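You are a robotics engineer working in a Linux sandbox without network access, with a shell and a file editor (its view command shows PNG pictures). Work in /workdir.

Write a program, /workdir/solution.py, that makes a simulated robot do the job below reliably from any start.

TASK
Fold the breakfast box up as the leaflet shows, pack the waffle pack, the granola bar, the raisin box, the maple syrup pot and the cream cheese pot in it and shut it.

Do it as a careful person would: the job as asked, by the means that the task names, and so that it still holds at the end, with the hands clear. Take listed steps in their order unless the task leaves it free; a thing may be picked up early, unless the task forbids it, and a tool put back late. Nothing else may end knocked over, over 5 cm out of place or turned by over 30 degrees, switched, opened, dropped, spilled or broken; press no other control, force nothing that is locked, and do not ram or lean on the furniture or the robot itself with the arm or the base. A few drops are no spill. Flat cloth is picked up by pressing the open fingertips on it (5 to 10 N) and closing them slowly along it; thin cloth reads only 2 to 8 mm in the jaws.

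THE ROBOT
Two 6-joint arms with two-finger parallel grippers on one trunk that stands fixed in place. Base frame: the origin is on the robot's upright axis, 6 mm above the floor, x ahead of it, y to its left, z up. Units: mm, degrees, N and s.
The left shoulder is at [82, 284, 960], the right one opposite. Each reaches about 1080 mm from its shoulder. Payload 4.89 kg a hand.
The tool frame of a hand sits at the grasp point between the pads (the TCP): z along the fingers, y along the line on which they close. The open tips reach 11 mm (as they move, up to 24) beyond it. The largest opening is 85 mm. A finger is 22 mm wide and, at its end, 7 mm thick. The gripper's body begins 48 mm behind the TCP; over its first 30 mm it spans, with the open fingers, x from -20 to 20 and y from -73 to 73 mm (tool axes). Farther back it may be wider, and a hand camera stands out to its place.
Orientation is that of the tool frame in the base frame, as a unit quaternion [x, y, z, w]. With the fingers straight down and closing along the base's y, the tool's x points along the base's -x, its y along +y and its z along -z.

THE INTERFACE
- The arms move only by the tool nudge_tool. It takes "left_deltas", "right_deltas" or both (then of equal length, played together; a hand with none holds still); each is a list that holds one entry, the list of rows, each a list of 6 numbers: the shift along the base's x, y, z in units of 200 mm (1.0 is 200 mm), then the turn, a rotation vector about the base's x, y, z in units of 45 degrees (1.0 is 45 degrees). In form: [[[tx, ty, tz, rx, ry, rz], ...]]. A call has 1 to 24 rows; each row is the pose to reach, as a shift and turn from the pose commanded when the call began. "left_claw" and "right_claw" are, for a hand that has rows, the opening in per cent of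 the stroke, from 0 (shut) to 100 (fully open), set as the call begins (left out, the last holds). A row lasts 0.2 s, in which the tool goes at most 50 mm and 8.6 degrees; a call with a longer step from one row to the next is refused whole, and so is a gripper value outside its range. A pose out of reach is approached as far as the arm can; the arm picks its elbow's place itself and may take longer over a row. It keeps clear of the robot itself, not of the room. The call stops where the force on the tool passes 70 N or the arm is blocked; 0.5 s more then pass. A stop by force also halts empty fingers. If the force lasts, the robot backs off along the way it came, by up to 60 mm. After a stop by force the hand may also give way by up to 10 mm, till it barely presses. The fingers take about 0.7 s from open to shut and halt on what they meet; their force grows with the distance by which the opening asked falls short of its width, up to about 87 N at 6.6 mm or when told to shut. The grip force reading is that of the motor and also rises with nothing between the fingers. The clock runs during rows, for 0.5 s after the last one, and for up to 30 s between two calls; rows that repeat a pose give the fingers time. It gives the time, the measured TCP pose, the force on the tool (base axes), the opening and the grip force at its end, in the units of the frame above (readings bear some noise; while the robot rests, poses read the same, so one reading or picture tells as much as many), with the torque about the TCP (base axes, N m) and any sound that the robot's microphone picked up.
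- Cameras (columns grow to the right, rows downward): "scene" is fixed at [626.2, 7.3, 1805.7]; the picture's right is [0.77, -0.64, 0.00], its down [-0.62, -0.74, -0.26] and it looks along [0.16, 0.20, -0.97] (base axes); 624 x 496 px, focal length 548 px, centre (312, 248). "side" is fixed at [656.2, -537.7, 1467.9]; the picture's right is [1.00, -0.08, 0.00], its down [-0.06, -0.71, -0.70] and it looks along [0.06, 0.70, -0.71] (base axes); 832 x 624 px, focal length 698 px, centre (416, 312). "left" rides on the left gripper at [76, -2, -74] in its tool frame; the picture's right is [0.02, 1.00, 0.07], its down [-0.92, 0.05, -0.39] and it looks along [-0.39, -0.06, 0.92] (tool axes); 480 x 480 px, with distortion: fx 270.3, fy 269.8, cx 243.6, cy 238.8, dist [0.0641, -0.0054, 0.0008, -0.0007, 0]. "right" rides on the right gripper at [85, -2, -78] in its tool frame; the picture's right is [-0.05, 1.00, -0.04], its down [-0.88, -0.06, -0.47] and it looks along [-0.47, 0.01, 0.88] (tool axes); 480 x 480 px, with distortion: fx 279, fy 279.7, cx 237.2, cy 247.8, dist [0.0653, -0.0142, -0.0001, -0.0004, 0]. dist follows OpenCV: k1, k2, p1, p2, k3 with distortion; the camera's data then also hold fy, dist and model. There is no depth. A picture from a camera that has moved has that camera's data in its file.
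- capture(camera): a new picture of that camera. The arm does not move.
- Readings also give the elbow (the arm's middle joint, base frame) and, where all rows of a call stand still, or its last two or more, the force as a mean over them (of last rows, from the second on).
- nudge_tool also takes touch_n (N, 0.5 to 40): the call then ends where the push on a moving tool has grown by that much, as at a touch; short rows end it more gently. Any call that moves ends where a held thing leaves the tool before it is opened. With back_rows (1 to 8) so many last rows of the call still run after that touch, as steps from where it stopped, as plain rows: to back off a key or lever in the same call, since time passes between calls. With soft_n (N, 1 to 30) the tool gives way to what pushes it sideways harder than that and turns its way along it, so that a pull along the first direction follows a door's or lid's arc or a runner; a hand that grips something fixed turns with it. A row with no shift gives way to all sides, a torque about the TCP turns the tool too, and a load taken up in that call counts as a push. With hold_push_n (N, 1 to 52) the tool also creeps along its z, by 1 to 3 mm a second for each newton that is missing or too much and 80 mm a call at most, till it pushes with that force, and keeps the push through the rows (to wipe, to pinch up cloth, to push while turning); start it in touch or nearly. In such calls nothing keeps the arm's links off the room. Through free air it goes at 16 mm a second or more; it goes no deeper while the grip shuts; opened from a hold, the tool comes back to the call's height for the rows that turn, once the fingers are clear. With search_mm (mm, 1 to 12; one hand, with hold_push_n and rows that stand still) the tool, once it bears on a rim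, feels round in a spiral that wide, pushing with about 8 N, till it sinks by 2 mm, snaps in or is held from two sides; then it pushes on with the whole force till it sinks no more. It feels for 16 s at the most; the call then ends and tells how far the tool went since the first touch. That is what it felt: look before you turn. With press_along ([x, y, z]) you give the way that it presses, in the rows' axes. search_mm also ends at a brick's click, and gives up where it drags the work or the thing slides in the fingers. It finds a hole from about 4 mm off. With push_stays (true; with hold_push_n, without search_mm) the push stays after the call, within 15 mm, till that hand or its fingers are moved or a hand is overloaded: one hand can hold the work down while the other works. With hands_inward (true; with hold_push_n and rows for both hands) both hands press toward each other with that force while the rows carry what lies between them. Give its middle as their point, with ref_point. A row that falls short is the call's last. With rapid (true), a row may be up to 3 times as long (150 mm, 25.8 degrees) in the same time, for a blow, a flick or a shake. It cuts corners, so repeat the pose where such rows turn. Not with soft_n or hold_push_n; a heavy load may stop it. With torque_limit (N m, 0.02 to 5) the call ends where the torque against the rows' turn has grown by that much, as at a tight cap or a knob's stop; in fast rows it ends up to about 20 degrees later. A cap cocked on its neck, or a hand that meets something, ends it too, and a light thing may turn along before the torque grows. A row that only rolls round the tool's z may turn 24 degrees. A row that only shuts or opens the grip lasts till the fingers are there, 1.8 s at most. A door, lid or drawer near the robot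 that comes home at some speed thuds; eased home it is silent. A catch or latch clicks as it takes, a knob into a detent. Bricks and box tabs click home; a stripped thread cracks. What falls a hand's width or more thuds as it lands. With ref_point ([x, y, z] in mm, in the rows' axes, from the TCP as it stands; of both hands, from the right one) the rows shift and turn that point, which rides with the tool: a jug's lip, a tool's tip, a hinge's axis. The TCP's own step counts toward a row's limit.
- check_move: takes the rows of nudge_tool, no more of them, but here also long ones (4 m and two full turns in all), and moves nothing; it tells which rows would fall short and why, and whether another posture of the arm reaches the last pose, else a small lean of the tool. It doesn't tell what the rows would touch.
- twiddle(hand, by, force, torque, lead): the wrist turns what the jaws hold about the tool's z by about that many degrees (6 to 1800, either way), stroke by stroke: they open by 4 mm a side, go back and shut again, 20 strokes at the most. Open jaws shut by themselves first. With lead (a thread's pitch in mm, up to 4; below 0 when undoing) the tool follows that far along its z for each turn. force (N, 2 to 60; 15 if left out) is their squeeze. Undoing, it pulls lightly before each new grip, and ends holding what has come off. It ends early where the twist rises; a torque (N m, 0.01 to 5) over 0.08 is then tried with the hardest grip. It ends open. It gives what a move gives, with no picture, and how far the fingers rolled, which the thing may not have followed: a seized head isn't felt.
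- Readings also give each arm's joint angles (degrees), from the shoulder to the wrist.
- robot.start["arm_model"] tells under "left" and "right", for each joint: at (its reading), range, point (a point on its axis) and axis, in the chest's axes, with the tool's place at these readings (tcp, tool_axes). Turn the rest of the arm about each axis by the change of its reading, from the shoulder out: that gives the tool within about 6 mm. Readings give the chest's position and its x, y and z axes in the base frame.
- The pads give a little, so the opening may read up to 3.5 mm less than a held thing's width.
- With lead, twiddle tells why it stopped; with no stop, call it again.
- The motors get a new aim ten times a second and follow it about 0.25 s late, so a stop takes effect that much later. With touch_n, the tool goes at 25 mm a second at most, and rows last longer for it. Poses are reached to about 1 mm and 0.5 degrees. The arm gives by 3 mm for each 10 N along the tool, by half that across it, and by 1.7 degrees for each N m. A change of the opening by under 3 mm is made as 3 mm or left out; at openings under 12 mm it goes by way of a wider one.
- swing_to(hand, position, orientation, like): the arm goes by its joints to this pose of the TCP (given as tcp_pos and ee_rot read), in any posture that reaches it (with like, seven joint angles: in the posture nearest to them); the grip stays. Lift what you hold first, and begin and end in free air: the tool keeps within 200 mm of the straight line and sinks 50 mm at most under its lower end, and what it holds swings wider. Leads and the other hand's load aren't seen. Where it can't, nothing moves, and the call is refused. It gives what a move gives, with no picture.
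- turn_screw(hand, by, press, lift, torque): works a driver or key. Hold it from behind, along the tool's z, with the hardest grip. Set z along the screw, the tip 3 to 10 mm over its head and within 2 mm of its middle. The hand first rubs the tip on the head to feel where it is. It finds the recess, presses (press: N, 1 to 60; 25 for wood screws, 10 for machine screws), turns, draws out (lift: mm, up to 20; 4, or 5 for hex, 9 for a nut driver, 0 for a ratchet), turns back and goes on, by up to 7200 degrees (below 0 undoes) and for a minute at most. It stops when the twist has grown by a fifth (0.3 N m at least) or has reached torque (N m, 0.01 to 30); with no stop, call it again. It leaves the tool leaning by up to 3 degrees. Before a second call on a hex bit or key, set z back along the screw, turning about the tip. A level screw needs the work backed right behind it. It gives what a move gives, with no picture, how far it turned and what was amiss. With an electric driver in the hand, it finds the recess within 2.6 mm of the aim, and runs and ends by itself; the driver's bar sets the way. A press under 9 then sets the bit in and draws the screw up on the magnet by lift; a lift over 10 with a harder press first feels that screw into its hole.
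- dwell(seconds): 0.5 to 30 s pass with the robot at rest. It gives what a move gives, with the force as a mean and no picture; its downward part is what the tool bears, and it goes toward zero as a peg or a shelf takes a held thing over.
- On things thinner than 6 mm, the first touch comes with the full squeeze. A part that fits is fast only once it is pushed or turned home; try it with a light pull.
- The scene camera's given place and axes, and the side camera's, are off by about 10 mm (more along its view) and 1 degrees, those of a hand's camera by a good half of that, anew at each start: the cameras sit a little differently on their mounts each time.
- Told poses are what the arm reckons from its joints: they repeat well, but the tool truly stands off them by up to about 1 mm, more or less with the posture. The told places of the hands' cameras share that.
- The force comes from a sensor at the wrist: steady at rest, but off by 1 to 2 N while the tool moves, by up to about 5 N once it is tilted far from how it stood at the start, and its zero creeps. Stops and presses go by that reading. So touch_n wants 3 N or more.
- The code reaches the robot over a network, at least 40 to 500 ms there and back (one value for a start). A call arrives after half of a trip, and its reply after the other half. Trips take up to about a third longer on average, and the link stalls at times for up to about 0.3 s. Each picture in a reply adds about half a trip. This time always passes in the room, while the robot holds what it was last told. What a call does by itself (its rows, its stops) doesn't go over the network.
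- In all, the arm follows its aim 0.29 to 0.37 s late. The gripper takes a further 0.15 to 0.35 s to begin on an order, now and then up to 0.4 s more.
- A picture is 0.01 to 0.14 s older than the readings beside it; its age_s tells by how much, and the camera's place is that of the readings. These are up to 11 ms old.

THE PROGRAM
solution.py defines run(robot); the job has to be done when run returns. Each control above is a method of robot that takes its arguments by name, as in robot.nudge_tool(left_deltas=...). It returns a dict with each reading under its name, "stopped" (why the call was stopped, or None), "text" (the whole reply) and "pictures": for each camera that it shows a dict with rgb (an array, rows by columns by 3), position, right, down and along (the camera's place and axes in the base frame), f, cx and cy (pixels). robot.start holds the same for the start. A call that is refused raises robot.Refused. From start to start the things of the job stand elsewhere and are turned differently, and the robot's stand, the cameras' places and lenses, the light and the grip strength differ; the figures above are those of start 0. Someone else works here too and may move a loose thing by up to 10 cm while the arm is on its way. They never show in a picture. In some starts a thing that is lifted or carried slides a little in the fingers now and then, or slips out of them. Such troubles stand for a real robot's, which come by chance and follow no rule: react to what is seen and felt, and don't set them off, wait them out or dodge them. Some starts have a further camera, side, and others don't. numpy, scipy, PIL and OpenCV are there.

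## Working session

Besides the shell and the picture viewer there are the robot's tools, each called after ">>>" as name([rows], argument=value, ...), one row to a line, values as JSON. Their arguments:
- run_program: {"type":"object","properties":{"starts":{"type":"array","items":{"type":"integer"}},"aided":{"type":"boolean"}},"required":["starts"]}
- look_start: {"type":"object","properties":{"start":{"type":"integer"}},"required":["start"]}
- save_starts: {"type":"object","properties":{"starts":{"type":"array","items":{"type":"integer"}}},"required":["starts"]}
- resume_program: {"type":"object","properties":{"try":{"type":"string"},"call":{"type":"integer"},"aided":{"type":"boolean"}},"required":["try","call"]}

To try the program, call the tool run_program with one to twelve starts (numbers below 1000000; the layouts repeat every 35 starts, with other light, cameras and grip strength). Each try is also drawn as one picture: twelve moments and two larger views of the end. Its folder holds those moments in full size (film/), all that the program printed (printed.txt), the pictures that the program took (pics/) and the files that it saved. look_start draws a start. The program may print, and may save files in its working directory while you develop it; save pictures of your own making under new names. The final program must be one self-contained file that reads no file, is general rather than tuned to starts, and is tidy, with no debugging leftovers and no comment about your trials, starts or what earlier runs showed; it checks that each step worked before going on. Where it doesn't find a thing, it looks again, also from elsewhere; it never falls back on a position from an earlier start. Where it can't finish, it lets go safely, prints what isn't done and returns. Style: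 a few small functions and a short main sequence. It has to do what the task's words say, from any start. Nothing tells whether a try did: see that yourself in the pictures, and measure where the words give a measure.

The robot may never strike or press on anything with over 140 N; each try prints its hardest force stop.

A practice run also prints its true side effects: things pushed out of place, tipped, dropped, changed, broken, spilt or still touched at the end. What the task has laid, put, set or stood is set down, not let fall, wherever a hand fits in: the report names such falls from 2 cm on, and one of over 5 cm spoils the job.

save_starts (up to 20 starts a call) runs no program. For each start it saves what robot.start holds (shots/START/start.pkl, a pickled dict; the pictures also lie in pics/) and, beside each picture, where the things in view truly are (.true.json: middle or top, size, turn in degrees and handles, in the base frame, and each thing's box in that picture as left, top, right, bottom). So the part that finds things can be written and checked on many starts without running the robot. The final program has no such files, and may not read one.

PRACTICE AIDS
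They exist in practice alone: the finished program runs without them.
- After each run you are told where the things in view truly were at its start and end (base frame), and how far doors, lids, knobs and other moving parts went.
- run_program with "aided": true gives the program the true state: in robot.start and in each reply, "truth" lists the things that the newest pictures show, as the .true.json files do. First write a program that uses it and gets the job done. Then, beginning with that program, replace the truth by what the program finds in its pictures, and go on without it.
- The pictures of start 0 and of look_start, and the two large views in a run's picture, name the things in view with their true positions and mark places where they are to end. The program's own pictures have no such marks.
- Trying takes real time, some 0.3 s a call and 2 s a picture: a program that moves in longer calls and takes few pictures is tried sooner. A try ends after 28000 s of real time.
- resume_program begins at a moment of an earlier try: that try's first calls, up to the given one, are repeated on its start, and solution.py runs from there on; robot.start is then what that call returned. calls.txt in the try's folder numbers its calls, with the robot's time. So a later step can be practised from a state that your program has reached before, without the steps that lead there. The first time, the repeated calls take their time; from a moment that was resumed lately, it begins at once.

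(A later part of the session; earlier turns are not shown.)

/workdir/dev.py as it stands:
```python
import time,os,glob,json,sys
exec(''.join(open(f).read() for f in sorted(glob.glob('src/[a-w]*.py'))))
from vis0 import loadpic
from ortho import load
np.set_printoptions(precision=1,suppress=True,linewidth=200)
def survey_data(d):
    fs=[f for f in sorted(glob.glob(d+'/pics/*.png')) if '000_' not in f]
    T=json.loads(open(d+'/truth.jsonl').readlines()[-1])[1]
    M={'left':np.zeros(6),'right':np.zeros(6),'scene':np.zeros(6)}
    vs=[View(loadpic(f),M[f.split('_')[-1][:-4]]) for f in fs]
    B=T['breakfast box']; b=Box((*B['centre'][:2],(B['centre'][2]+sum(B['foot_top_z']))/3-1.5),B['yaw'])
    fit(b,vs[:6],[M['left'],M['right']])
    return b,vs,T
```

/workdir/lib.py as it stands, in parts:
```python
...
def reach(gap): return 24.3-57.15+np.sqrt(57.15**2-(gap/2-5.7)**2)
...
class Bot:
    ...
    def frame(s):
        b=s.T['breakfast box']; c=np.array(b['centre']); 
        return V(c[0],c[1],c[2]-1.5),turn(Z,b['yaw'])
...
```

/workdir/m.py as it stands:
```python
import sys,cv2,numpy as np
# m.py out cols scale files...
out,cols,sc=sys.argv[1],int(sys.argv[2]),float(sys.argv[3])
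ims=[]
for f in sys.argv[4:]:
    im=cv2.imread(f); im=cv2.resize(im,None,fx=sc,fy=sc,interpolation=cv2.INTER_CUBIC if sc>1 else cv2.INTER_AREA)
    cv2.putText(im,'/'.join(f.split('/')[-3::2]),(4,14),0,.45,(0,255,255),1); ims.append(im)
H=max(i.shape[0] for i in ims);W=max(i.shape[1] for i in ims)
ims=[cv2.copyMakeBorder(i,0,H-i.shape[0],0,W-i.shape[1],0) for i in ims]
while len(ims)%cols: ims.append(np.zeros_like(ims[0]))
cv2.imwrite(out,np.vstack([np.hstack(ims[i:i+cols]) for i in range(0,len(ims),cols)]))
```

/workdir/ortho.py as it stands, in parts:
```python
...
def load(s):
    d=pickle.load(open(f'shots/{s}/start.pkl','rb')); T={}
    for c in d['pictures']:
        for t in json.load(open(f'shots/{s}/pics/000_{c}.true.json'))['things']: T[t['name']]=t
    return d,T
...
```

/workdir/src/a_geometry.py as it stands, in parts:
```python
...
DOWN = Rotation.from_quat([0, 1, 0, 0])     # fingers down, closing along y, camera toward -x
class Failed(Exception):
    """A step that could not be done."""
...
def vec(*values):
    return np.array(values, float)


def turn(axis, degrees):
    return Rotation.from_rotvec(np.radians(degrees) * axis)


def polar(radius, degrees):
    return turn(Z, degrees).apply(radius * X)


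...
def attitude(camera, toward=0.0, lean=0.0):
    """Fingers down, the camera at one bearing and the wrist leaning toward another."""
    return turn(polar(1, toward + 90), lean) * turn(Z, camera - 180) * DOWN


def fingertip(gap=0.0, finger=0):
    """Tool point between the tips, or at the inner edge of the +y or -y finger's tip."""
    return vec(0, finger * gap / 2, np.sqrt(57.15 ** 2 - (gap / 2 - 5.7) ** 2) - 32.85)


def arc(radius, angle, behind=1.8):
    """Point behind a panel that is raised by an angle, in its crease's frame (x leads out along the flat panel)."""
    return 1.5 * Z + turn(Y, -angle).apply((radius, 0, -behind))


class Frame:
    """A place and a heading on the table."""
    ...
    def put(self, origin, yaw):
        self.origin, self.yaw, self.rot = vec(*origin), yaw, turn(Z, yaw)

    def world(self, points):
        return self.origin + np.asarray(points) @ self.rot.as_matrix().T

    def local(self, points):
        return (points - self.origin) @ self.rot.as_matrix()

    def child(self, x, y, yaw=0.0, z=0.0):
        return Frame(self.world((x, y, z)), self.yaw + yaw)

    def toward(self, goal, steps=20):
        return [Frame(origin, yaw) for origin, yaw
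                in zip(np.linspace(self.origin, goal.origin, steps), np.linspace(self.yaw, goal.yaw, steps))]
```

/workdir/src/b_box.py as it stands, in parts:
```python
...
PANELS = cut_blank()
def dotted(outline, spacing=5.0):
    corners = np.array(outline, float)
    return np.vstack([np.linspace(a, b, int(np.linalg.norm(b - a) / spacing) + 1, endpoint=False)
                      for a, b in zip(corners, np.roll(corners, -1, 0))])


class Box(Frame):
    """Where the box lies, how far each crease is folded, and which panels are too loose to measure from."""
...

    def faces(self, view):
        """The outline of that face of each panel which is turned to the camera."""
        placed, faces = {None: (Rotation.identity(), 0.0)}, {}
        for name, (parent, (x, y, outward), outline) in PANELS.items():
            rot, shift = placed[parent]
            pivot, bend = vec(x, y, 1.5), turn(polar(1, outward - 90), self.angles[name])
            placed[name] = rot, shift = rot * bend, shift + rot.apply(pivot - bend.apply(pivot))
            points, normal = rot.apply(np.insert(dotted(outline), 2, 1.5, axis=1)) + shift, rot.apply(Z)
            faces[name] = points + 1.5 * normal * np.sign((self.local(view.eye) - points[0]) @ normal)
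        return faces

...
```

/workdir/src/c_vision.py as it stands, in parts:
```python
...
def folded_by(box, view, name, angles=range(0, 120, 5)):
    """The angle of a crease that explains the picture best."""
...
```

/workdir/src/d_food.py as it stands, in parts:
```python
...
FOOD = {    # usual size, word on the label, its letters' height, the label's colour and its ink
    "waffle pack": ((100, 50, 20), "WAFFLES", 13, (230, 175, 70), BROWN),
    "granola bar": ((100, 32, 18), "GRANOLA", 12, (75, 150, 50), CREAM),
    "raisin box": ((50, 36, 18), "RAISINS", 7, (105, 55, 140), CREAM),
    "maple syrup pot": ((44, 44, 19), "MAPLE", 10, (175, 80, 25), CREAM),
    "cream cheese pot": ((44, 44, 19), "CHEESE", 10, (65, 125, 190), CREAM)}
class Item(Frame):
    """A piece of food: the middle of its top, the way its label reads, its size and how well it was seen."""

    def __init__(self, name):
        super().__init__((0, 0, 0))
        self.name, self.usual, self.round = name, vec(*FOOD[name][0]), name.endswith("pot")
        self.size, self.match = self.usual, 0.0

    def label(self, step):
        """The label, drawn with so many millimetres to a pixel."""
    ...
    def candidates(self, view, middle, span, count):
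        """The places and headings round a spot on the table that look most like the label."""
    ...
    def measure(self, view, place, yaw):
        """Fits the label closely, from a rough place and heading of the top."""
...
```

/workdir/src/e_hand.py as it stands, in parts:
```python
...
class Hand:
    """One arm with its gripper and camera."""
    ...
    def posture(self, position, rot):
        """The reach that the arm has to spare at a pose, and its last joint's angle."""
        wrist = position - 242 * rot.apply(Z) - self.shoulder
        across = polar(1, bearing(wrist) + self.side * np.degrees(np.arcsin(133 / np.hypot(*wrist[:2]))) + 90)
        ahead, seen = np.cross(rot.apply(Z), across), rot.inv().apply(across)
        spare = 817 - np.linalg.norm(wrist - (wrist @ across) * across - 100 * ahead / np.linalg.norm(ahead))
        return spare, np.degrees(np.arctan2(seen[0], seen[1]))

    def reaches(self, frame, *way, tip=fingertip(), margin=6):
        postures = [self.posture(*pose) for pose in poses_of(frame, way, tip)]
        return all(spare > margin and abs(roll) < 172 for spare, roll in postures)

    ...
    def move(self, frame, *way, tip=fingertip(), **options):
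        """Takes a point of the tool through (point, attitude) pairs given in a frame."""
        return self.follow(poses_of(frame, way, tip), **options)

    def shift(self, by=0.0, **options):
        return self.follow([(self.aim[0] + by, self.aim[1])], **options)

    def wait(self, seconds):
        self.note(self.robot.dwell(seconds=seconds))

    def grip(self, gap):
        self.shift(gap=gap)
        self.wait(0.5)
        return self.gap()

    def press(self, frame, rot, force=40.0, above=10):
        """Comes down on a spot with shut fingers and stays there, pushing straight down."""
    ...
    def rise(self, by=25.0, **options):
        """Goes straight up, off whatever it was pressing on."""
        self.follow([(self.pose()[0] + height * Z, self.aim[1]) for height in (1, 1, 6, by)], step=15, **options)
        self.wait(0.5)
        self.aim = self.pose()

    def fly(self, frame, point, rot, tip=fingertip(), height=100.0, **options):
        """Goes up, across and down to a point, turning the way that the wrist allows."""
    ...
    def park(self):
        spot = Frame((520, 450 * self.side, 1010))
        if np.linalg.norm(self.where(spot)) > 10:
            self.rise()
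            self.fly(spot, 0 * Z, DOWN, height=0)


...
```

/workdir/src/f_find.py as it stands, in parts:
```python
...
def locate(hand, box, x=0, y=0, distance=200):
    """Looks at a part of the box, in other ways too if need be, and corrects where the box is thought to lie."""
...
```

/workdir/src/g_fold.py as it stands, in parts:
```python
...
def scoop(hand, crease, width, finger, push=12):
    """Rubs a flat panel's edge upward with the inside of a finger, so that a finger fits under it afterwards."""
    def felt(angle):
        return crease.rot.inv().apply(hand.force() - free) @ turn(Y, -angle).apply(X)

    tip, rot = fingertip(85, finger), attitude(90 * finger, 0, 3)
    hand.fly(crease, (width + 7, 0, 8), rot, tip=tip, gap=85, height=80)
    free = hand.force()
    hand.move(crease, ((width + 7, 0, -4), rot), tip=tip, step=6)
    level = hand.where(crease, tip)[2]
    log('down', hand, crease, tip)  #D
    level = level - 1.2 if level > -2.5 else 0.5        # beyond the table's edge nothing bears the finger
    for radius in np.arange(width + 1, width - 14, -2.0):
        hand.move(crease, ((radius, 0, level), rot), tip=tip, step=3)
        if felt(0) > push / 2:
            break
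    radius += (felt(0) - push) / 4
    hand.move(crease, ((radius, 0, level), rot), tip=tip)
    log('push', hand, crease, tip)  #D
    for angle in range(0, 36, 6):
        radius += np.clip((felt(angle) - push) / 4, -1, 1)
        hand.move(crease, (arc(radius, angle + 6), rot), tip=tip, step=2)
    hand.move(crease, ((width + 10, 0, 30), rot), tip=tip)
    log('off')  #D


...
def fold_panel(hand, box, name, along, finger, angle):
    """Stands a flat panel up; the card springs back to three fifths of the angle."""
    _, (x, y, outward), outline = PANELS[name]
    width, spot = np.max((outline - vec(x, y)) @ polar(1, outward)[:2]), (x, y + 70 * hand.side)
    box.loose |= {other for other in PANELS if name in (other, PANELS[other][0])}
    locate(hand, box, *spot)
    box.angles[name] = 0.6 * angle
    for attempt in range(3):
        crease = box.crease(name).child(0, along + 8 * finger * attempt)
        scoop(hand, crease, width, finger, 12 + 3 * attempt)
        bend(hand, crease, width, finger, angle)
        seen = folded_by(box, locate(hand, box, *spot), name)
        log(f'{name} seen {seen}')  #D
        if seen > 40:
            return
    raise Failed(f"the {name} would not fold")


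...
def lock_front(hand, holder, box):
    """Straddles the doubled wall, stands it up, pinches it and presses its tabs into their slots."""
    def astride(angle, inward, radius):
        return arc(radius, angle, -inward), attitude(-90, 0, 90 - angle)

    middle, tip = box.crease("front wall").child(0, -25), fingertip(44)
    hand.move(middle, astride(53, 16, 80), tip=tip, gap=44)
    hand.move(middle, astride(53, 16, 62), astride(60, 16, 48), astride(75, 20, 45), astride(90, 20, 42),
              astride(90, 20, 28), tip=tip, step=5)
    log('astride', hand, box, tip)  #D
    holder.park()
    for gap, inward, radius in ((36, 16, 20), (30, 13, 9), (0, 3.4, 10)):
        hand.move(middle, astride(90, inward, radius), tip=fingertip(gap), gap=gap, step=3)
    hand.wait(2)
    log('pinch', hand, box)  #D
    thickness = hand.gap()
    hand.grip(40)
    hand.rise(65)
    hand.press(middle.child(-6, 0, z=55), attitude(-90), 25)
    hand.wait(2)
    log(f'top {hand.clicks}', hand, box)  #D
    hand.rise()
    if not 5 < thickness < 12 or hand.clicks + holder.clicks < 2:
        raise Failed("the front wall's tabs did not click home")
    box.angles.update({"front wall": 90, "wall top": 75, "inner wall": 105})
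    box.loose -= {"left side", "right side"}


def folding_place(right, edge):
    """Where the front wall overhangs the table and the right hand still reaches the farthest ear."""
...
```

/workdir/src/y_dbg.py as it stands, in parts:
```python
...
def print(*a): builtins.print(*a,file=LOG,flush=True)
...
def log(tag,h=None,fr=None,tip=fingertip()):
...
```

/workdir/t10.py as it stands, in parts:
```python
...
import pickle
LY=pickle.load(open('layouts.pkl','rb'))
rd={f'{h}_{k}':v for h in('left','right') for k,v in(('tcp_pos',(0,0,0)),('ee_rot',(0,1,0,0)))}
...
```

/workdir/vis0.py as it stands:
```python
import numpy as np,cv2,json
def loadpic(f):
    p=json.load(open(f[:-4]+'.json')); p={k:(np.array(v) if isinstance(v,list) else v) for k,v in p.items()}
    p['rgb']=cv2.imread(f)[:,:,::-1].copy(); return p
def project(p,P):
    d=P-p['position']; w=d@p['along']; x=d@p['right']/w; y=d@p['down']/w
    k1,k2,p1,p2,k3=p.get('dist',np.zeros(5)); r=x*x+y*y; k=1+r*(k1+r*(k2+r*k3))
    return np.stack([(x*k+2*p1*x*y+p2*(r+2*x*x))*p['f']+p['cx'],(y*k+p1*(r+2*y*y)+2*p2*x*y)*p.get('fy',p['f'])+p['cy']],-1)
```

>>> run_program(starts=[0], aided=true)

```text
start 0: the program ran to its end; ended at 713 s after 361 calls; force stops 0; side effects: none; picture: runs/032_start0/film.png
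truly, at the start (base frame, mm): breakfast box middle [710.0, 246.0, 736.0], turned 6.0 degrees; waffle pack middle [809.0, -193.0, 744.0], turned 14.0 degrees; breakfast box inside top [709.0, 248.0, 737.0], turned 6.0 degrees; granola bar middle [861.0, -39.0, 743.0], turned 70.0 degrees; raisin box middle [667.0, -111.0, 744.0], turned 52.0 degrees; maple syrup pot middle [768.0, -60.0, 743.0], turned -18.0 degrees; cream cheese pot middle [1035.0, 48.0, 743.0], turned -37.0 degrees; breakfast box back wall middle [698.0, 364.0, 736.0], turned to -0.0 degrees (shut 90.0, open 0.0); breakfast box lid middle [687.0, 477.0, 736.0], turned to 0.0 degrees (shut 90.0, open 0.0); breakfast box left back ear middle [571.0, 351.0, 736.0], turned to 0.0 degrees (shut 90.0, open 0.0); breakfast box left lid wing middle [570.0, 469.0, 736.0], turned to 0.0 degrees (shut 90.0, open 0.0); breakfast box right back ear middle [826.0, 376.0, 736.0], turned to 0.0 degrees (shut 90.0, open 0.0); breakfast box right lid wing middle [804.0, 491.0, 736.0], turned to 0.0 degrees (shut 90.0, open 0.0); breakfast box left side middle [582.0, 234.0, 736.0], turned to 0.0 degrees (shut 90.0, open 0.0); breakfast box lid flap middle [677.0, 585.0, 736.0], turned to 0.0 degrees (shut 90.0, open 0.0); breakfast box right side middle [837.0, 259.0, 736.0], turned to 0.0 degrees (shut 90.0, open 0.0)
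truly, at the end (base frame, mm): breakfast box middle [700.0, 192.0, 736.0], turned 6.0 degrees; waffle pack middle [809.0, -193.0, 744.0], turned 14.0 degrees; breakfast box inside top [700.0, 194.0, 737.0], turned 6.0 degrees; granola bar middle [861.0, -39.0, 743.0], turned 70.0 degrees; raisin box middle [667.0, -111.0, 744.0], turned 52.0 degrees; maple syrup pot middle [768.0, -60.0, 743.0], turned -18.0 degrees; cream cheese pot middle [1035.0, 48.0, 743.0], turned -37.0 degrees; breakfast box wall top middle [709.0, 104.0, 789.0], turned to 93.1 degrees (shut 90.0, open 0.0); breakfast box left front ear middle [637.0, 97.0, 762.0], turned to 89.6 degrees (shut 90.0, open 0.0); breakfast box left side middle [599.0, 182.0, 762.0], turned to 90.0 degrees (shut 90.0, open 0.0); breakfast box inner wall middle [709.0, 108.0, 762.0], turned to 86.2 degrees (shut 90.0, open 0.0); breakfast box front wall middle [709.0, 101.0, 762.0], turned to 89.5 degrees (shut 90.0, open 0.0); breakfast box left back ear middle [620.0, 275.0, 762.0], turned to 86.5 degrees (shut 90.0, open 0.0); breakfast box right front ear middle [781.0, 111.0, 762.0], turned to 89.6 degrees (shut 90.0, open 0.0); breakfast box right side middle [802.0, 202.0, 762.0], turned to 89.9 degrees (shut 90.0, open 0.0); breakfast box right back ear middle [764.0, 289.0, 762.0], turned to 86.5 degrees (shut 90.0, open 0.0)
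truly, parts that move: breakfast box back wall turns from 90 (shut) to 0 (open) degrees: -0 at the start, -0 to -0 on the way, -0 at the end; breakfast box lid turns from 90 (shut) to 0 (open) degrees: 0 at the start, 0 to 0 on the way, 0 at the end; breakfast box left back ear turns from 90 (shut) to 0 (open) degrees: 0 at the start, -25.1 to 147.2 on the way, 86.5 at the end; breakfast box left lid wing turns from 90 (shut) to 0 (open) degrees: 0 at the start, 0 to 159.9 on the way, 95.2 at the end; breakfast box right back ear turns from 90 (shut) to 0 (open) degrees: 0 at the start, -41.3 to 147.2 on the way, 86.5 at the end; breakfast box right lid wing turns from 90 (shut) to 0 (open) degrees: 0 at the start, 0 to 160.6 on the way, 96.1 at the end; breakfast box left side turns from 90 (shut) to 0 (open) degrees: 0 at the start, 0 to 151.6 on the way, 90 at the end; breakfast box lid flap turns from 90 (shut) to 0 (open) degrees: 0 at the start, 0 to 121.7 on the way, 71.7 at the end
```

```bash
cd /workdir && ./lg
```

```text
45 survey 0.98 err[-0.3 0.4 -0.8] -0.1 | box=(710,246,736,6,0)
[580.3 234.6 733.7] 5.5 [642.  240.5 733.7]
49 locate l 0.98 err[0.1 0.4 -0.8] 0.1 |
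58 locate r 0.78 err[0.2 0.8 -0.8] 0.0 |
60 down r[59.1 -0.4 -2.6] F[0 1 4] g86 |
64 push r[52.4 -0.6 0.7] F[9 2 3] g85 |
71 off | LS=10
80 dwell r[-36.6 -0.4 22. ] F[4 0 7] g86 | lfe=-48 LS=152
84 locate r 0.72 err[0.1 0.5 -0.8] 0.0 | lfe=-25 LS=90
84 left side seen 65 |
90 locate r 0.94 err[0.6 1.2 -0.8] 0.1 | lbe=-25
94 drag r[-101.3 -44.6 25.4] F[2 0 0] g3 | box=(643,239,736,5,0)
101 locate r 0.93 err[-0.1 0.9 -0.8] 0.0 |
110 locate l 0.88 err[0. 0.1 -0.8] 0.1 |
112 down l[61.7 1.2 0.2] F[1 0 6] g86 |
117 push l[52.1 1. 0.5] F[13 -1 0] g86 |
124 off | RS=11
133 dwell l[-36. 0.9 21.4] F[7 1 7] g86 | rbe=-41 rfe=-41 RS=150
137 locate l 0.88 err[-0.3 0.3 -0.8] 0.1 | rfe=-20 RS=89
137 right side seen 90 |
142 right back ear 0 l[82.7 59. 36.5] F[-2 -6 1] g3 | rbe=147
147 rel | rbe=87
152 left back ear 180 l[-83.6 60.2 36.4] F[3 -2 1] g3 | lbe=147 box=(642,241,736,6,0)
157 rel | lbe=87
163 locate l 0.97 err[0.1 0. -0.8] 0.0 |
172 locate r 0.73 err[-0. 0.1 -0.8] -0.1 |
177 right front ear 0 r[83.6 -60.2 36.1] F[-1 2 1] g3 | rfe=147
182 rel | rfe=87
187 left front ear 180 r[-83.2 -60.5 36. ] F[0 1 0] g3 | lfe=147
192 rel | lfe=87
207 locate r 0.71 err[-0.7 -0. -0.8] -0.1 |
209 75 r[-88.6 -120.2 87. ] F[1 -2 -1] g0 | FW=73 IW=5 WT=6
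211 behind r[-25.1 -205.3 45.4] F[1 0 0] g0 | FW=33 IW=1 WT=1
215 rolled r[-25. -61.9 34.9] F[-1 3 10] g0 | FW=90 IW=44 lfe=90 WT=98
216 rel | FW=52 IW=23 lfe=88 WT=58
218 astride r[-25.6 -70.5 30.8] F[0 0 2] g44 | FW=90 IW=32 lfe=90 rfe=90 WT=92
   ! 223 stopped in row 4 (right hand): the held thing left the tool; the commanded pose is now the measured one
226 pinch r[-25. -88.4 12.4] F[0 1 1] g9 | IW=109 WT=71
   ! 234 heard: click, click
238 top 2 r[-25.1 -85. 55.6] F[0 1 24] g0 | IW=85 WT=94
243 locate r 0.98 err[0.3 0.2 -0.8] 0.1 |
247 drag r[0.3 -87.5 25. ] F[0 0 1] g9 | box=(700,192,736,6,0)
254 locate r 0.99 err[0.9 0.5 -0.8] 0.0 |
263 locate l 0.98 err[0.5 0.5 -0.8] -0.0 |
265 down l[52.8 -0.4 -0.1] F[2 -1 6] g86 |
269 push l[44.4 -0.3 0.4] F[12 0 0] g85 |
276 off | rw=12
285 dwell l[-32.1 0.4 14. ] F[1 1 2] g85 | rw=160
289 locate l 0.98 err[0.3 0.4 -0.8] -0.1 | rw=96
289 right wing seen 95 |
292 locate l 0.68 err[0.2 0.3 -0.8] -0.0 |
294 down l[52.2 -0.3 -2.5] F[-1 0 5] g85 |
298 push l[44.1 0.2 -3.4] F[10 1 2] g86 |
305 off | lw=13
314 dwell l[-31.5 0.3 14.3] F[1 1 3] g85 | lw=159
318 locate l 0.64 err[-0. -0. -0.8] -0.0 | lw=95
318 left wing seen 115 |
321 locate l 0.00 err[-0. -0. -0.8] -0.0 |
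321 locate l 0.00 err[-20.2 119.9 -0.8] 19.6 |
324 locate l 0.00 err[-0. -0. -0.8] -0.0 |
324 locate l 0.00 err[111.7 68.9 -0.8] 4.5 |
327 locate l 0.60 err[0.8 -0.5 -0.8] 0.1 |
329 down l[53. 0.4 0. ] F[2 3 9] g86 |
333 push l[44.7 -0.2 0.4] F[9 1 3] g86 |
340 off | flap=11
349 dwell l[-17.5 -0.1 31.9] F[1 0 2] g85 | flap=121
353 locate l 1.05 err[0.2 1.3 -0.8] 0.1 | flap=72
353 flap seen 115 |
361 locate r 0.97 err[0.8 0.4 -0.8] 0.1 |
```

```bash
cd /workdir && python3 m.py v/a.png 5 0.5 $(for n in 058 084 110 172 207 289 318 321 353 361; do ls runs/032_start0/pics/${n}_*.png; done)
```

```text
ls: cannot access 'runs/032_start0/pics/058_*.png': No such file or directory
ls: cannot access 'runs/032_start0/pics/084_*.png': No such file or directory
ls: cannot access 'runs/032_start0/pics/110_*.png': No such file or directory
ls: cannot access 'runs/032_start0/pics/172_*.png': No such file or directory
ls: cannot access 'runs/032_start0/pics/207_*.png': No such file or directory
ls: cannot access 'runs/032_start0/pics/289_*.png': No such file or directory
ls: cannot access 'runs/032_start0/pics/318_*.png': No such file or directory
ls: cannot access 'runs/032_start0/pics/321_*.png': No such file or directory
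ls: cannot access 'runs/032_start0/pics/353_*.png': No such file or directory
ls: cannot access 'runs/032_start0/pics/361_*.png': No such file or directory
Traceback (most recent call last):
  File "/workdir/m.py", line 8, in <module>
    H=max(i.shape[0] for i in ims);W=max(i.shape[1] for i in ims)
ValueError: max() iterable argument is empty
```

View /workdir/v/a.png

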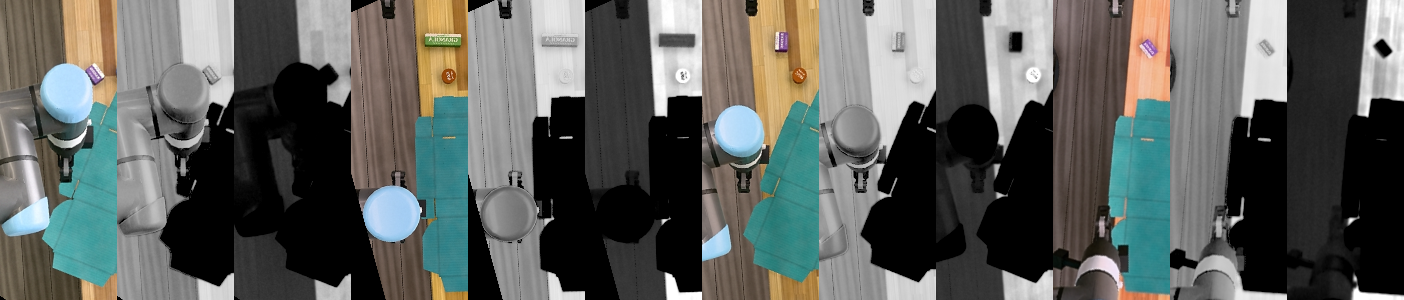

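```bash
cd /workdir && ls runs/032_start0/pics/ | grep png | tr '\n' ' '; cat > pn <<'E'
#!/bin/bash
# pn rundir cols scale n... : montage of pictures by Spy call number
cd /workdir; d=$1; c=$2; s=$3; shift 3
python3 m.py v/a.png $c $s $(for n in $@; do ls runs/$d*/pics/$(printf %03d $((n+1)))_*.png; done)
E
chmod +x pn; ./pn 032 5 0.5 58 84 110 172 207 289 318 321 353 361
```

```text
000_left.png 000_right.png 000_scene.png 000_side.png 009_scene.png 030_left.png 034_left.png 038_left.png 046_right.png 050_right.png 054_right.png 059_scene.png 063_left.png 074_right.png 107_right.png 114_right.png 127_right.png 138_left.png 168_left.png 199_left.png 209_right.png 247_right.png 286_right.png 298_right.png 308_left.png 335_left.png 338_left.png 366_left.png 369_left.png 372_left.png 375_left.png 403_left.png 411_right.png ls: cannot access 'runs/032*/pics/085_*.png': No such file or directory
ls: cannot access 'runs/032*/pics/111_*.png': No such file or directory
ls: cannot access 'runs/032*/pics/173_*.png': No such file or directory
ls: cannot access 'runs/032*/pics/208_*.png': No such file or directory
ls: cannot access 'runs/032*/pics/290_*.png': No such file or directory
ls: cannot access 'runs/032*/pics/319_*.png': No such file or directory
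ls: cannot access 'runs/032*/pics/322_*.png': No such file or directory
ls: cannot access 'runs/032*/pics/354_*.png': No such file or directory
ls: cannot access 'runs/032*/pics/362_*.png': No such file or directory
```

```bash
cd /workdir && python3 m.py v/a.png 5 0.5 $(for n in 074 107 138 209 247 335 366 369 403 411; do ls runs/032_start0/pics/${n}_*.png; done)
```

```text
(no output)
```

View /workdir/v/a.png

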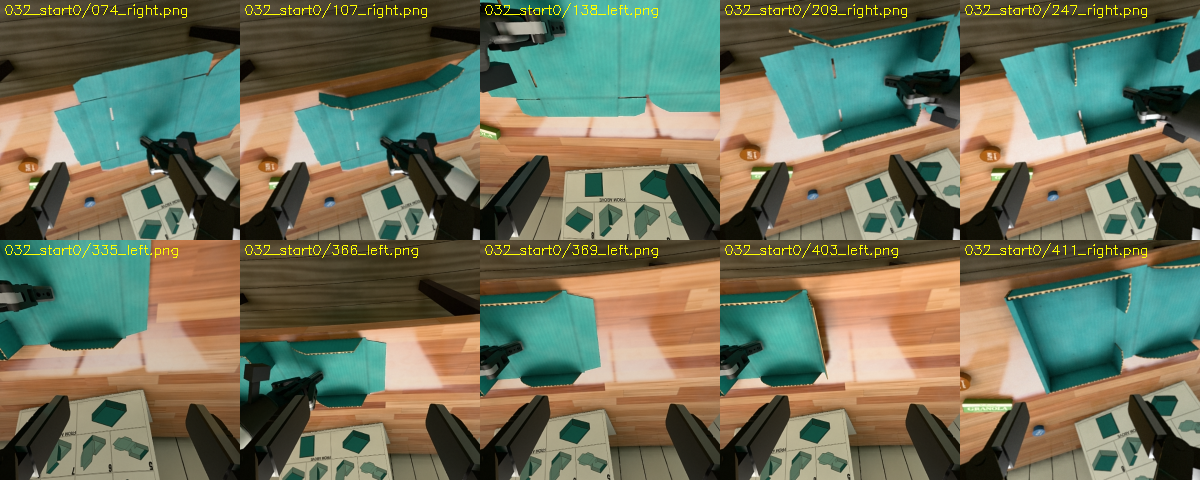

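```bash
cd /workdir && cat > t11.py <<'E'
from dev import *
for d in sorted(glob.glob('runs/031*')):
    b,vs,T=survey_data(d); o=''
    t=time.time()
    for n in FOOD:
        it=Item(n); tr=[];fa=[0]
        for v,p in zip(vs[6:10],((760,-250),(940,-250),(940,-20),(760,-20))):
            x=0
            for _,pl,yaw in it.candidates(v,vec(*p,b.origin[2]),260,2):
                m,pl,yaw,sc=it.measure(v,pl,yaw)
                if np.linalg.norm(pl[:2]-T[n]['centre'][:2])<15: x=m
                else: fa.append(m)
            tr.append(x)
        o+=f' {n[:3]} '+','.join(f'{x*100:.0f}' for x in tr)+f'/{max(fa)*100:.0f}'
    print(d[9:],o,f'{time.time()-t:.0f}s')
E
python3 t11.py
```

```text
start15  waf 0,77,78,77/50 gra 81,44,0,83/39 rai 88,89,89,25/29 map 0,87,84,0/63 cre 83,83,82,83/46 15s
start2  waf 73,76,65,72/48 gra 71,79,79,74/41 rai 83,88,54,0/58 map 79,85,86,80/66 cre 77,83,83,77/44 15s
start21  waf 76,77,78,77/51 gra 81,84,53,81/44 rai 89,0,0,89/6 map 86,88,87,86/62 cre 0,81,77,0/46 14s
start25  waf 76,76,77,75/44 gra 0,78,76,0/39 rai 87,0,0,87/52 map 88,0,0,87/62 cre 84,62,0,84/51 15s
start33  waf 73,0,0,73/50 gra 81,83,83,80/40 rai 88,0,51,88/49 map 0,0,0,85/64 cre 74,83,84,79/42 14s
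start5  waf 74,78,0,0/46 gra 75,81,0,77/43 rai 83,86,0,0/12 map 85,0,0,86/57 cre 74,80,0,0/45 15s
```

```bash
cd /workdir && python3 - <<'E'
s=open('src/g_fold.py').read()
s=s.replace('attitude(90 * finger, 0, 3)','attitude(90 * finger, 0, 5)').replace('if level > -2.5 else','if level > -2.8 else')
s=s.replace('''polar(1, outward)[:2]), (x, y + 70 * hand.side)
    box.loose |= {other for other in PANELS if name in (other, PANELS[other][0])}
    locate(hand, box, *spot)
''','''polar(1, outward)[:2]), (x / 2, 0.7 * y + 80 * hand.side)
    locate(hand, box, *spot)
    box.loose |= {other for other in PANELS if name in (other, PANELS[other][0])}
''')
s=s.replace('''        if seen > 40:
            return
''','''        if seen > 40:
            return box.loose.remove(name)
''')
s=s.replace('''    box.loose -= {"left side", "right side"}
''','').replace('"wall top": 75, "inner wall": 105','"wall top": 90, "inner wall": 90')
open('src/g_fold.py','w').write(s)

s=open('src/b_box.py').read()
s=s.replace('''    def faces(self, view):''','''    def room(self, points):
        """How far points stay off the walls."""
        x, y, z = self.local(points).T
        inside, outside = np.minimum(100 - abs(x), 85 - abs(y - 1)), np.maximum(abs(x) - 103, abs(y) - 93)
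        return np.max([inside, outside, z - 56], 0).min() if self.angles["front wall"] else np.inf

    def faces(self, view):''')
open('src/b_box.py','w').write(s)

s=open('src/d_food.py').read()
s=s.replace('''        self.size, self.match = self.usual, 0.0
''','''        self.size = self.usual

    def outline(self):
        corners = [polar(0.5, a) for a in range(0, 360, 30)] if self.round else [polar(0.707, a) for a in range(45, 360, 90)]
        return dotted(corners * self.size) - 10 * Z

    def room(self, points):
        """How far points stay off the item."""
        x, y, z = self.local(points).T
        length, width, _ = self.size / 2
        return np.maximum(np.hypot(x, y) - width if self.round else np.maximum(abs(x) - length, abs(y) - width), z).min()
''').replace('the way its label reads, its size and how well it was seen','the way its label reads, and its size')
s=s.rstrip('\n')+'''

    def spot(self, looks, span):
        """Takes the best match in some (view, middle) pairs for the item; tells whether it is good enough."""
        match, place, yaw, scale = max((self.measure(view, *entry[1:]) for view, middle in looks
                                        for entry in self.candidates(view, middle, span, 2)), key=lambda entry: entry[0])
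        log(f'spot {self.name[:5]} {match:.2f} {ferr(self, place, yaw, scale)}')  #D
        if match < (0.7 if self.round else 0.62):
            return False
        self.put(place, yaw)
        self.size = self.usual * scale
        return True


'''
open('src/d_food.py','w').write(s)
E
cat >> src/y_dbg.py <<'E'
def ferr(it,p,yaw,sc):
    t=SPY.now.get(it.name)
    if not t: return f'at{p} {yaw:.0f} w{it.usual[1]*sc:.1f}'
    return f"err{p[:2]-t['centre'][:2]} {(yaw-t.get('yaw',0)+90)%180-90:.0f} w{it.usual[1]*sc-t['size'][1]:.1f}"
def ilog(tag,h,it,fr):
    t=SPY.now.get(it.name); s=f"{fr.local(vec(*t['centre']))} yaw{(t.get('yaw',0)-fr.yaw+90)%180-90:.0f} tilt{t.get('tilt',0):.0f}" if t else ''
    log(f"{tag} gap{h.gap():.1f} gf{h.readings[h.name+'_grip_force']:.0f} {s}")
E
cat > src/h_pack.py <<'E'
# ---------------------------------------------------------------- packing

SLOTS = {   # x, y and heading in the box: room for the fingers between the items, and for wings and flap at the walls
    "raisin box": (-28, 60, 0), "cream cheese pot": (62, 36, 0), "maple syrup pot": (62, -27, 0),
    "granola bar": (15, -18, 90), "waffle pack": (-45, -18, 90)}


def gripper(gap):
    """Points on the outside of the fingers, the body and the camera, from the middle of the tips."""
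    back = np.arange(0, 86, 3.5)
    x, y = np.interp(back, [38, 45], [11, 20]), gap / 2 + np.interp(back, [0, 18, 49, 85], [7, 9, 22, 42])
    return np.vstack([np.c_[a * x, b * y, -back] for a in (-1, 0, 1) for b in (-1, 1)]
                     + [(a, b, -d) for a, d in ((100, 85), (-60, 100)) for b in (-25, 0, 25)])


class Grasp:
    """A way to hold an item: the camera's bearing on it, the lean away from the camera and the shift along it."""

    def __init__(self, hand, item, camera, lean, along):
        across = 0 if item.size[0] < 60 and (camera + 45) % 180 > 90 else 1
        self.skew = 0 if item.round else abs((camera + 90 * across) % 180 - 90)
        self.hand, self.item, self.rot = hand, item, attitude(camera, camera + 180, lean)
        self.least, skew, tilt = item.size[across], np.radians(min(self.skew, 60)), np.radians(abs(lean))
        self.width = self.least / np.cos(skew) + 22 * np.tan(skew)
        self.tip = fingertip(min(self.width, 85)) - 6 * Z
        self.point = vec(along, 0, 4 + 11 * np.sin(tilt) + 6 * np.cos(tilt) - item.usual[2])
        self.cost = abs(lean) + 2 * self.skew + abs(along) + 4 * hand.side + 3 * (1 - across)

    def room(self, frame, things, play):
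        """How far the opened hand stays off other things when the item lies at a frame; below 0 if out of reach."""
        if not self.hand.reaches(frame, (self.point, self.rot), (self.point + 70 * Z, self.rot), tip=self.tip):
            return -1
        points = frame.world(self.point + self.rot.apply(gripper(self.width + play) + 6 * Z))
        return min(8, *(thing.room(points) for thing in things if thing is not self.item))


def plan_move(hands, item, targets, things):
    """The plainest grasp that serves both where the item lies and at one of the targets."""
    grasps = [Grasp(hand, item, camera, lean, along) for hand in hands for camera in range(0, 360, 10)
              for lean in range(-20, 51, 10) for along in ((0, -25, 25) if item.size[0] > 60 else (0,))]
    rooms = {grasp: grasp.room(item, things, 12) for grasp in grasps if grasp.skew <= 30}
    for grasp in sorted((grasp for grasp in rooms if rooms[grasp] > 0), key=lambda g: g.cost - 3 * rooms[g]):
        for target in targets:
            turned = [target.child(0, 0, yaw) for yaw in range(0, 360, 10 if item.round else 180)]
            best = max(turned, key=lambda frame: grasp.room(frame, things, 6))
            if grasp.room(best, things, 6) > 0:
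                return grasp, best
    return None


def squeeze(grasp):
    """Shuts the fingers step by step, no further than it takes to hold the item."""
    for gap in np.arange(grasp.width + 1, grasp.least - 9, -3.0):
        grasp.hand.grip(gap)
        ilog(f'ask{gap:.1f}', grasp.hand, grasp.item, grasp.item)  #D
        if grasp.hand.holds():
            return True
    return False


def transfer(grasp, target):
    """Picks the item up and sets it down at the target, unless it is not there or gets away."""
    hand, item, pose, tip = grasp.hand, grasp.item, (grasp.point, grasp.rot), grasp.tip
    lift = 68 if target.origin[2] > item.origin[2] else 32
    hand.fly(item, grasp.point + 25 * Z, grasp.rot, tip=tip, gap=grasp.width + 12)
    if hand.move(item, pose, tip=tip, step=2, touch_n=4) and squeeze(grasp):
        hand.fly(target, grasp.point + 30 * Z, grasp.rot, tip=tip, height=lift + 10, step=30)
        ilog('carried', hand, item, target)  #D
        if hand.holds():
            hand.move(target, pose, tip=tip, step=2, touch_n=4)
            ilog('down', hand, item, target)  #D
            item.put(target.origin, target.yaw)
    hand.grip(grasp.width + 6)
    hand.rise(70)
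    ilog('left', hand, item, target)  #D


class Table:
    """The food on the table, and the two hands that move it."""

    def __init__(self, hands, box, edge):
        self.hands, self.box, self.edge, self.food = hands, box, edge, [Item(name) for name in SLOTS]

    def take_over(self, hand):
        for other in self.hands:
            if other is not hand:
                other.park()
        return hand

    def look(self, point, distance, roll=0):
        spot = vec(*point[:2], self.edge.origin[2])
        hand = max(self.hands, key=lambda hand: min(hand.posture(spot, DOWN)[0], -20) - 20 * hand.side)
        return self.take_over(hand).look(spot, distance, roll + 15 - 15 * hand.side), spot

    def scan(self, items):
        """Looks all over the table, and again from other sides, until the items are found."""
        for roll, ys in ((0, (-420, -240)), (50, (-450, -250, -50, 150))):
            looks = [self.look(self.edge.world((x, y, 0)), 260, roll) for y in ys for x in (130, 310)]
            items = [item for item in items if not item.spot(looks, 260)]
            if not items:
                return
        raise Failed(f"the {items[0].name} was not found")

    def find(self, item):
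        """Measures an item from close by."""
        for roll in (0, 40, -40):
            if item.spot([self.look(item.origin, 130, roll)], 130):
                return
            if roll > 0:
                self.scan([item])
        raise Failed(f"the {item.name} could not be made out")

    def free_spots(self, item, keep_off):
        """Places within easy reach where an item has room all round, the nearest first."""
        end = min(self.edge.local(other.origin)[1] for other in self.food)
        self.end = min(end, getattr(self, 'end', 0))
        spots = [self.edge.child(x, y, 45, item.usual[2]) for x in range(80, 340, 20) for y in np.arange(self.end, 0, 20)]
        spots = [spot for spot in spots if self.hands[1].posture(spot.origin, DOWN)[0] > 30
                 and np.linalg.norm((keep_off - spot.origin)[:, :2], axis=1).min() > item.size[0] / 2 + 35
                 and all(other.room(spot.world(item.outline())) > 25 for other in self.food if other is not item)]
        return sorted(spots, key=lambda spot: np.linalg.norm(spot.origin - item.origin))[:12]
E
```

```text
(no output)
```

```bash
cd /workdir && python3 - <<'E'
s=open('src/h_pack.py').read()
s=s.replace('def plan_move(hands, item, targets, things):','def plan_move(hands, item, targets, step, things):')
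s=s.replace('at one of the targets."""','at a target, turned by some steps."""')
s=s.replace('10 if item.round else 180)]','10 if item.round else step)]')
a=s.index('    def free_spots(')
s=s[:a]+'''    def move(self, item, targets, step):
        plan = plan_move(self.hands, item, targets, step, [self.box, *self.food])
        print('plan', item.name, len(targets), plan and (plan[0].hand.name, plan[0].cost, plan[0].skew, plan[1].origin))  #D
        if plan:
            self.take_over(plan[0].hand)
            transfer(*plan)
            self.find(item)
        return bool(plan)

    def put_aside(self, item, keep_off):
        """Moves an item to the nearest place within easy reach where it has room all round."""
        spots = [self.edge.child(x, y, 0, item.usual[2]) for x in range(70, 340, 20) for y in np.arange(self.end, 0, 20)]
        others = np.vstack([keep_off] + [other.world(other.outline()) for other in self.food if other is not item])
        spots = [spot for spot in spots if self.hands[1].posture(spot.origin, DOWN)[0] > 30
                 and np.hypot(*(others - spot.origin).T[:2]).min() > np.hypot(*item.size[:2]) / 2 + 20]
        self.move(item, sorted(spots, key=lambda spot: np.linalg.norm(spot.origin - item.origin))[:20], 10)

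    def clear(self, place):
        """Finds the food, and moves what lies in the blank's way to a place."""
        self.scan(self.food)
        self.end = min(self.edge.local(item.origin)[1] for item in self.food)
        swept = np.vstack([frame.world(WORK_AREA) for frame in self.box.toward(place)])
        for item in 2 * self.food:
            if item.room(swept) < 5:
                self.find(item)
                self.put_aside(item, swept)

    def packed(self, item):
        x, y, _ = self.box.local(item.world(item.outline())).T
        return abs(x).max() < 92 and -78 < y.min() and y.max() < 89

    def pack(self):
        for item in 5 * self.food:
            if not self.packed(item):
                locate(self.take_over(self.hands[1]), self.box)
                self.find(item)
                if not self.move(item, [self.box.child(*SLOTS[item.name], item.usual[2] + 3)], 180):
                    self.put_aside(item, self.box.world(WORK_AREA))
        if not all(map(self.packed, self.food)):
            raise Failed("not in the box: " + ", ".join(item.name for item in self.food if not self.packed(item)))


'''
s=s.replace('''

def gripper(gap):''','''WORK_AREA = vec(*[(x, y, 0) for y in range(-204, 364, 9) for x in np.linspace(-1, 1, 30) * (102 if y < -150 else 155 if y < -90 else 175)])


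def gripper(gap):''',1)
s=s.replace('''[Item(name) for name in SLOTS]
''','''[Item(name) for name in SLOTS]
        self.end = 0.0      # how far along its edge the table is known to go
''')
open('src/h_pack.py','w').write(s)
E
cat > src/i_shut.py <<'E'
# ---------------------------------------------------------------- back wall and lid

def hold_front(right, box):
    locate(right, box)
    right.press(box.child(0, -84, z=53), attitude(180, -90, 50), 20, above=14)
    log('hold', right, box)  #D


def push_upright(left, box):
    """Gets behind the half-raised lid and pushes it upright; gives the way that it took."""
    way = [((x, 0, 35), attitude(90, 0, 55)) for x in (280, 205)]
    way += [(arc(205, a, np.interp(a, [25, 70], [15, 6])), attitude(90, 0, 58 - a / 7)) for a in np.linspace(20, 90, 12)]
    left.fly(box.crease("back wall"), *way[0], gap=0, height=230)
    left.move(box.crease("back wall"), *way)
    log('upright', left, box)  #D
    return way


def raise_back_wall(left, right, box):
    """Lifts the lid by a wing, then creases the back wall upright; it sinks back part way until the lid is shut."""
    def by_wing(*angles):
        return [(arc(160, a, -24) + 92 * Y, turn(Y, -a) * attitude(180, 0, 55)) for a in angles]

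    hold_front(right, box)
    crease = box.crease("back wall")
    left.fly(crease, *by_wing(0)[0], gap=40)
    if left.grip(0) < 1:
        raise Failed("the lid could not be taken by its wing")
    left.move(crease, *by_wing(*range(0, 66, 5)))
    left.wait(7)
    log('65', left, box)  #D
    left.move(crease, *by_wing(*range(65, 24, -5)))
    left.grip(40)
    left.rise(80)
    log('rel')  #D
    way = push_upright(left, box)
    left.wait(7)
    left.move(crease, *way[::-1])
    left.park()
    right.rise()
    log('rest')  #D
    box.angles["back wall"] = 38
    box.loose |= {"back wall", "lid", "flap", "left wing", "right wing"}


def shut(left, right, box):
    """One finger brings the lid down while the other backs the wall; the right hand tucks the flap in."""
    def on_lid(angle):
        point = arc(72, 90 + angle, np.interp(angle, [0, 60], [4.5, 1])) + 53.1 * Z
        return point, attitude(90, 0, min(48, np.degrees(np.arccos((2.5 - point[0]) / 85))))

    left.park()
    hold_front(right, box)
    crease, tip, rot = box.crease("back wall"), fingertip(85, -1), attitude(180, -90, 50)
    push_upright(left, box)
    left.move(crease, ((45, 0, 135), attitude(90, 0, 48)))
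    left.grip(85)
    left.move(crease, *map(on_lid, range(0, 61, 4)), tip=tip)
    log('60', left, box, tip)  #D
    right.rise(10)
    right.move(box, ((0, -125, 72), rot))
    left.move(crease, on_lid(66), on_lid(72), tip=tip)
    log('72', left, box, tip)  #D
    right.move(box, *[((0, y, z), rot) for y, z in ((-105, 80), (-92, 74), (-80, 71))], step=5)
    log('tuck', right, box)  #D
    left.move(crease, on_lid(80), tip=tip, step=2)
    log('80', left, box, tip)  #D
    right.move(box, *[((0, y, z), rot) for y, z in ((-120, 70), (-120, 35), (-101, 35))])
    left.move(crease, on_lid(85), on_lid(90), tip=tip, step=2)
    left.wait(7)
    log('90', left, box, tip)  #D
    left.shift(crease.rot.apply((15, 0, 15)))
    right.move(box, ((0, -130, 35), rot))
    left.park()
    box.angles.update(dict.fromkeys(box.loose, 90))
    box.loose = set()
    log('free')  #D
    print(folded_by(box, locate(right, box), "lid", range(50, 96, 2)))


E
cat > t12.py <<'E'
from dev import *
import dev,pickle
LY=pickle.load(open('layouts.pkl','rb'))
rd={f'{h}_{k}':v for h in('left','right') for k,v in(('tcp_pos',(0,0,0)),('ee_rot',(0,1,0,0)))}
L,R=Hand(None,'left',rd),Hand(None,'right',rd)
out=[]
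def tr(g,t):
    lean=np.degrees(np.arccos(-g.rot.apply(Z)[2]))
    out.append(f"{g.item.name[:3]}{'>' if t.origin[2]>g.item.origin[2] else '~'}{g.hand.name[0].upper()}"+(f'{lean:.0f}' if lean>1 else '')+(f's{g.skew}' if g.skew else '')+('a' if g.point[0] else '')); g.item.put(t.origin,t.yaw)
dev.transfer=tr; dev.locate=lambda *a:0; dev.print=lambda *a: out.append(f'NOSPOT{a[1][:3]}{a[2]}') if a[2]!=1 and not a[3] else 0
Table.find=Table.scan=Table.take_over=lambda *a:0
for s,(o,yaw,eo,eyaw,T) in LY.items():
    if len(sys.argv)>1 and str(s) not in sys.argv: continue
    b=Box(o,yaw); e=Frame(eo,eyaw); tb=Table((L,R),b,e); out.clear(); t0=time.time()
    tb.food=[i for i in tb.food if i.name in T]
    for i in tb.food: t=T[i.name]; i.put((*t['centre'][:2],o[2]+i.usual[2]),t.get('yaw',0)); i.size=vec(*t['size'])
    pl=folding_place(R,e); tb.clear(pl); out.append('|'); g=pl.child(53,-55); b.put(g.origin,g.yaw); b.angles['front wall']=90
    try: tb.pack()
    except Failed as x: out.append(str(x))
    print(s,f'{o[1]:.0f}>{pl.origin[1]:.0f}',*out,f'{time.time()-t0:.0f}s',flush=True)
E
python3 t12.py $(seq 0 2 34) > /tmp/a & python3 t12.py $(seq 1 2 34) > /tmp/b; wait; sort -n /tmp/a /tmp/b
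```

```text
0 246>239 | rai>R cre>L40 map>L gra>Ra waf>R 1s
1 206>263 | rai>R cre>L map>L gra>Ra waf>L30 1s
2 189>180 | rai>R cre>L map>R10 gra>Ra waf>R 1s
3 134>219 | rai>R cre>L map>R gra>R20a waf>R 1s
4 296>195 rai~R | rai>R cre>R10 map>L10 gra~R50s20 waf>R gra>Ra 2s
5 98>206 | rai>R cre>R10 map>L gra>Ra waf>R 1s
6 257>251 | rai>R cre>R30 map>R10 gra>Ra waf>R 1s
7 181>231 | rai>R cre>L map>L gra>Ra waf>R 1s
8 328>262 rai~R | rai>R cre>L map>R10 gra>Ra waf>R 1s
9 174>247 | rai>R10 cre>L map>R gra>Ra waf>R 1s
10 231>227 | rai>R cre>L map>R10 gra>Ra waf>L40s10a 1s
11 290>235 | rai>R cre>L10 map>L gra>R40s10a waf>R20 1s
12 254>247 | rai>R10 cre>L10 map>R gra>Ra waf>R 1s
13 100>236 | rai>R10 cre>R20 map>R10 gra>Ra waf>R 2s
14 261>250 waf~R | rai>R cre>L30 map>R10 gra>Ra waf>R 1s
15 216>136 | rai>R10 cre>L map>R10 gra>Ra waf~L50s10a waf>R 1s
16 205>230 | rai>R cre>R10 map>L gra>Ra waf>R30s20 1s
17 22>182 rai~R10 map~R | rai>R cre>R10 map>R10 gra>Ra waf>R 2s
18 209>219 cre~R | rai~R30s10 cre>L map>R10 gra>Ra waf>R rai>R 2s
19 230>245 | rai>R cre>L map>R gra>Ra waf>R 1s
20 245>199 rai~R gra~R | rai>R cre>R10 map>R10 gra>Ra waf>R 2s
21 185>167 | rai>R cre>R20 map>R10 gra>Ra waf>R 1s
22 312>214 cre~R map~L gra~R | rai>R cre>L map>L gra>Ra waf>L40s10a 2s
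23 93>264 | rai>L cre>L map>R10 gra>Ra waf>R10 1s
24 129>226 | rai>R cre>R10 map>R gra>Ra waf>R 1s
25 160>233 | rai>R cre>R10 map>L gra>R40a waf>R 1s
26 157>197 gra~R20 | rai>R cre>R10 map>R gra>Ra waf>R 1s
27 171>237 | rai>R cre>R10 map>L gra>Ra waf>R30s10 1s
28 219>223 | rai>R cre>R10 map>L gra>L40s10a waf>R 1s
29 181>228 | rai>R cre>R30 map>L gra>L40a waf>R 1s
30 159>213 | rai>R40s20 cre>L map>R gra>Ra waf>R30 1s
31 91>253 | rai>L cre>R20 map>R gra>Ra waf~R40s20 waf>R 2s
32 272>232 | rai>R10 cre>L map>R gra>R30a waf>R 1s
33 340>238 map~R | rai>R cre>R10 map>L gra>Ra waf>R 2s
34 137>238 | rai>R cre>L map>L gra>Ra waf>R10 1s/workdir/t12.py:8: RuntimeWarning: invalid value encountered in arccos
  lean=np.degrees(np.arccos(-g.rot.apply(Z)[2]))
```

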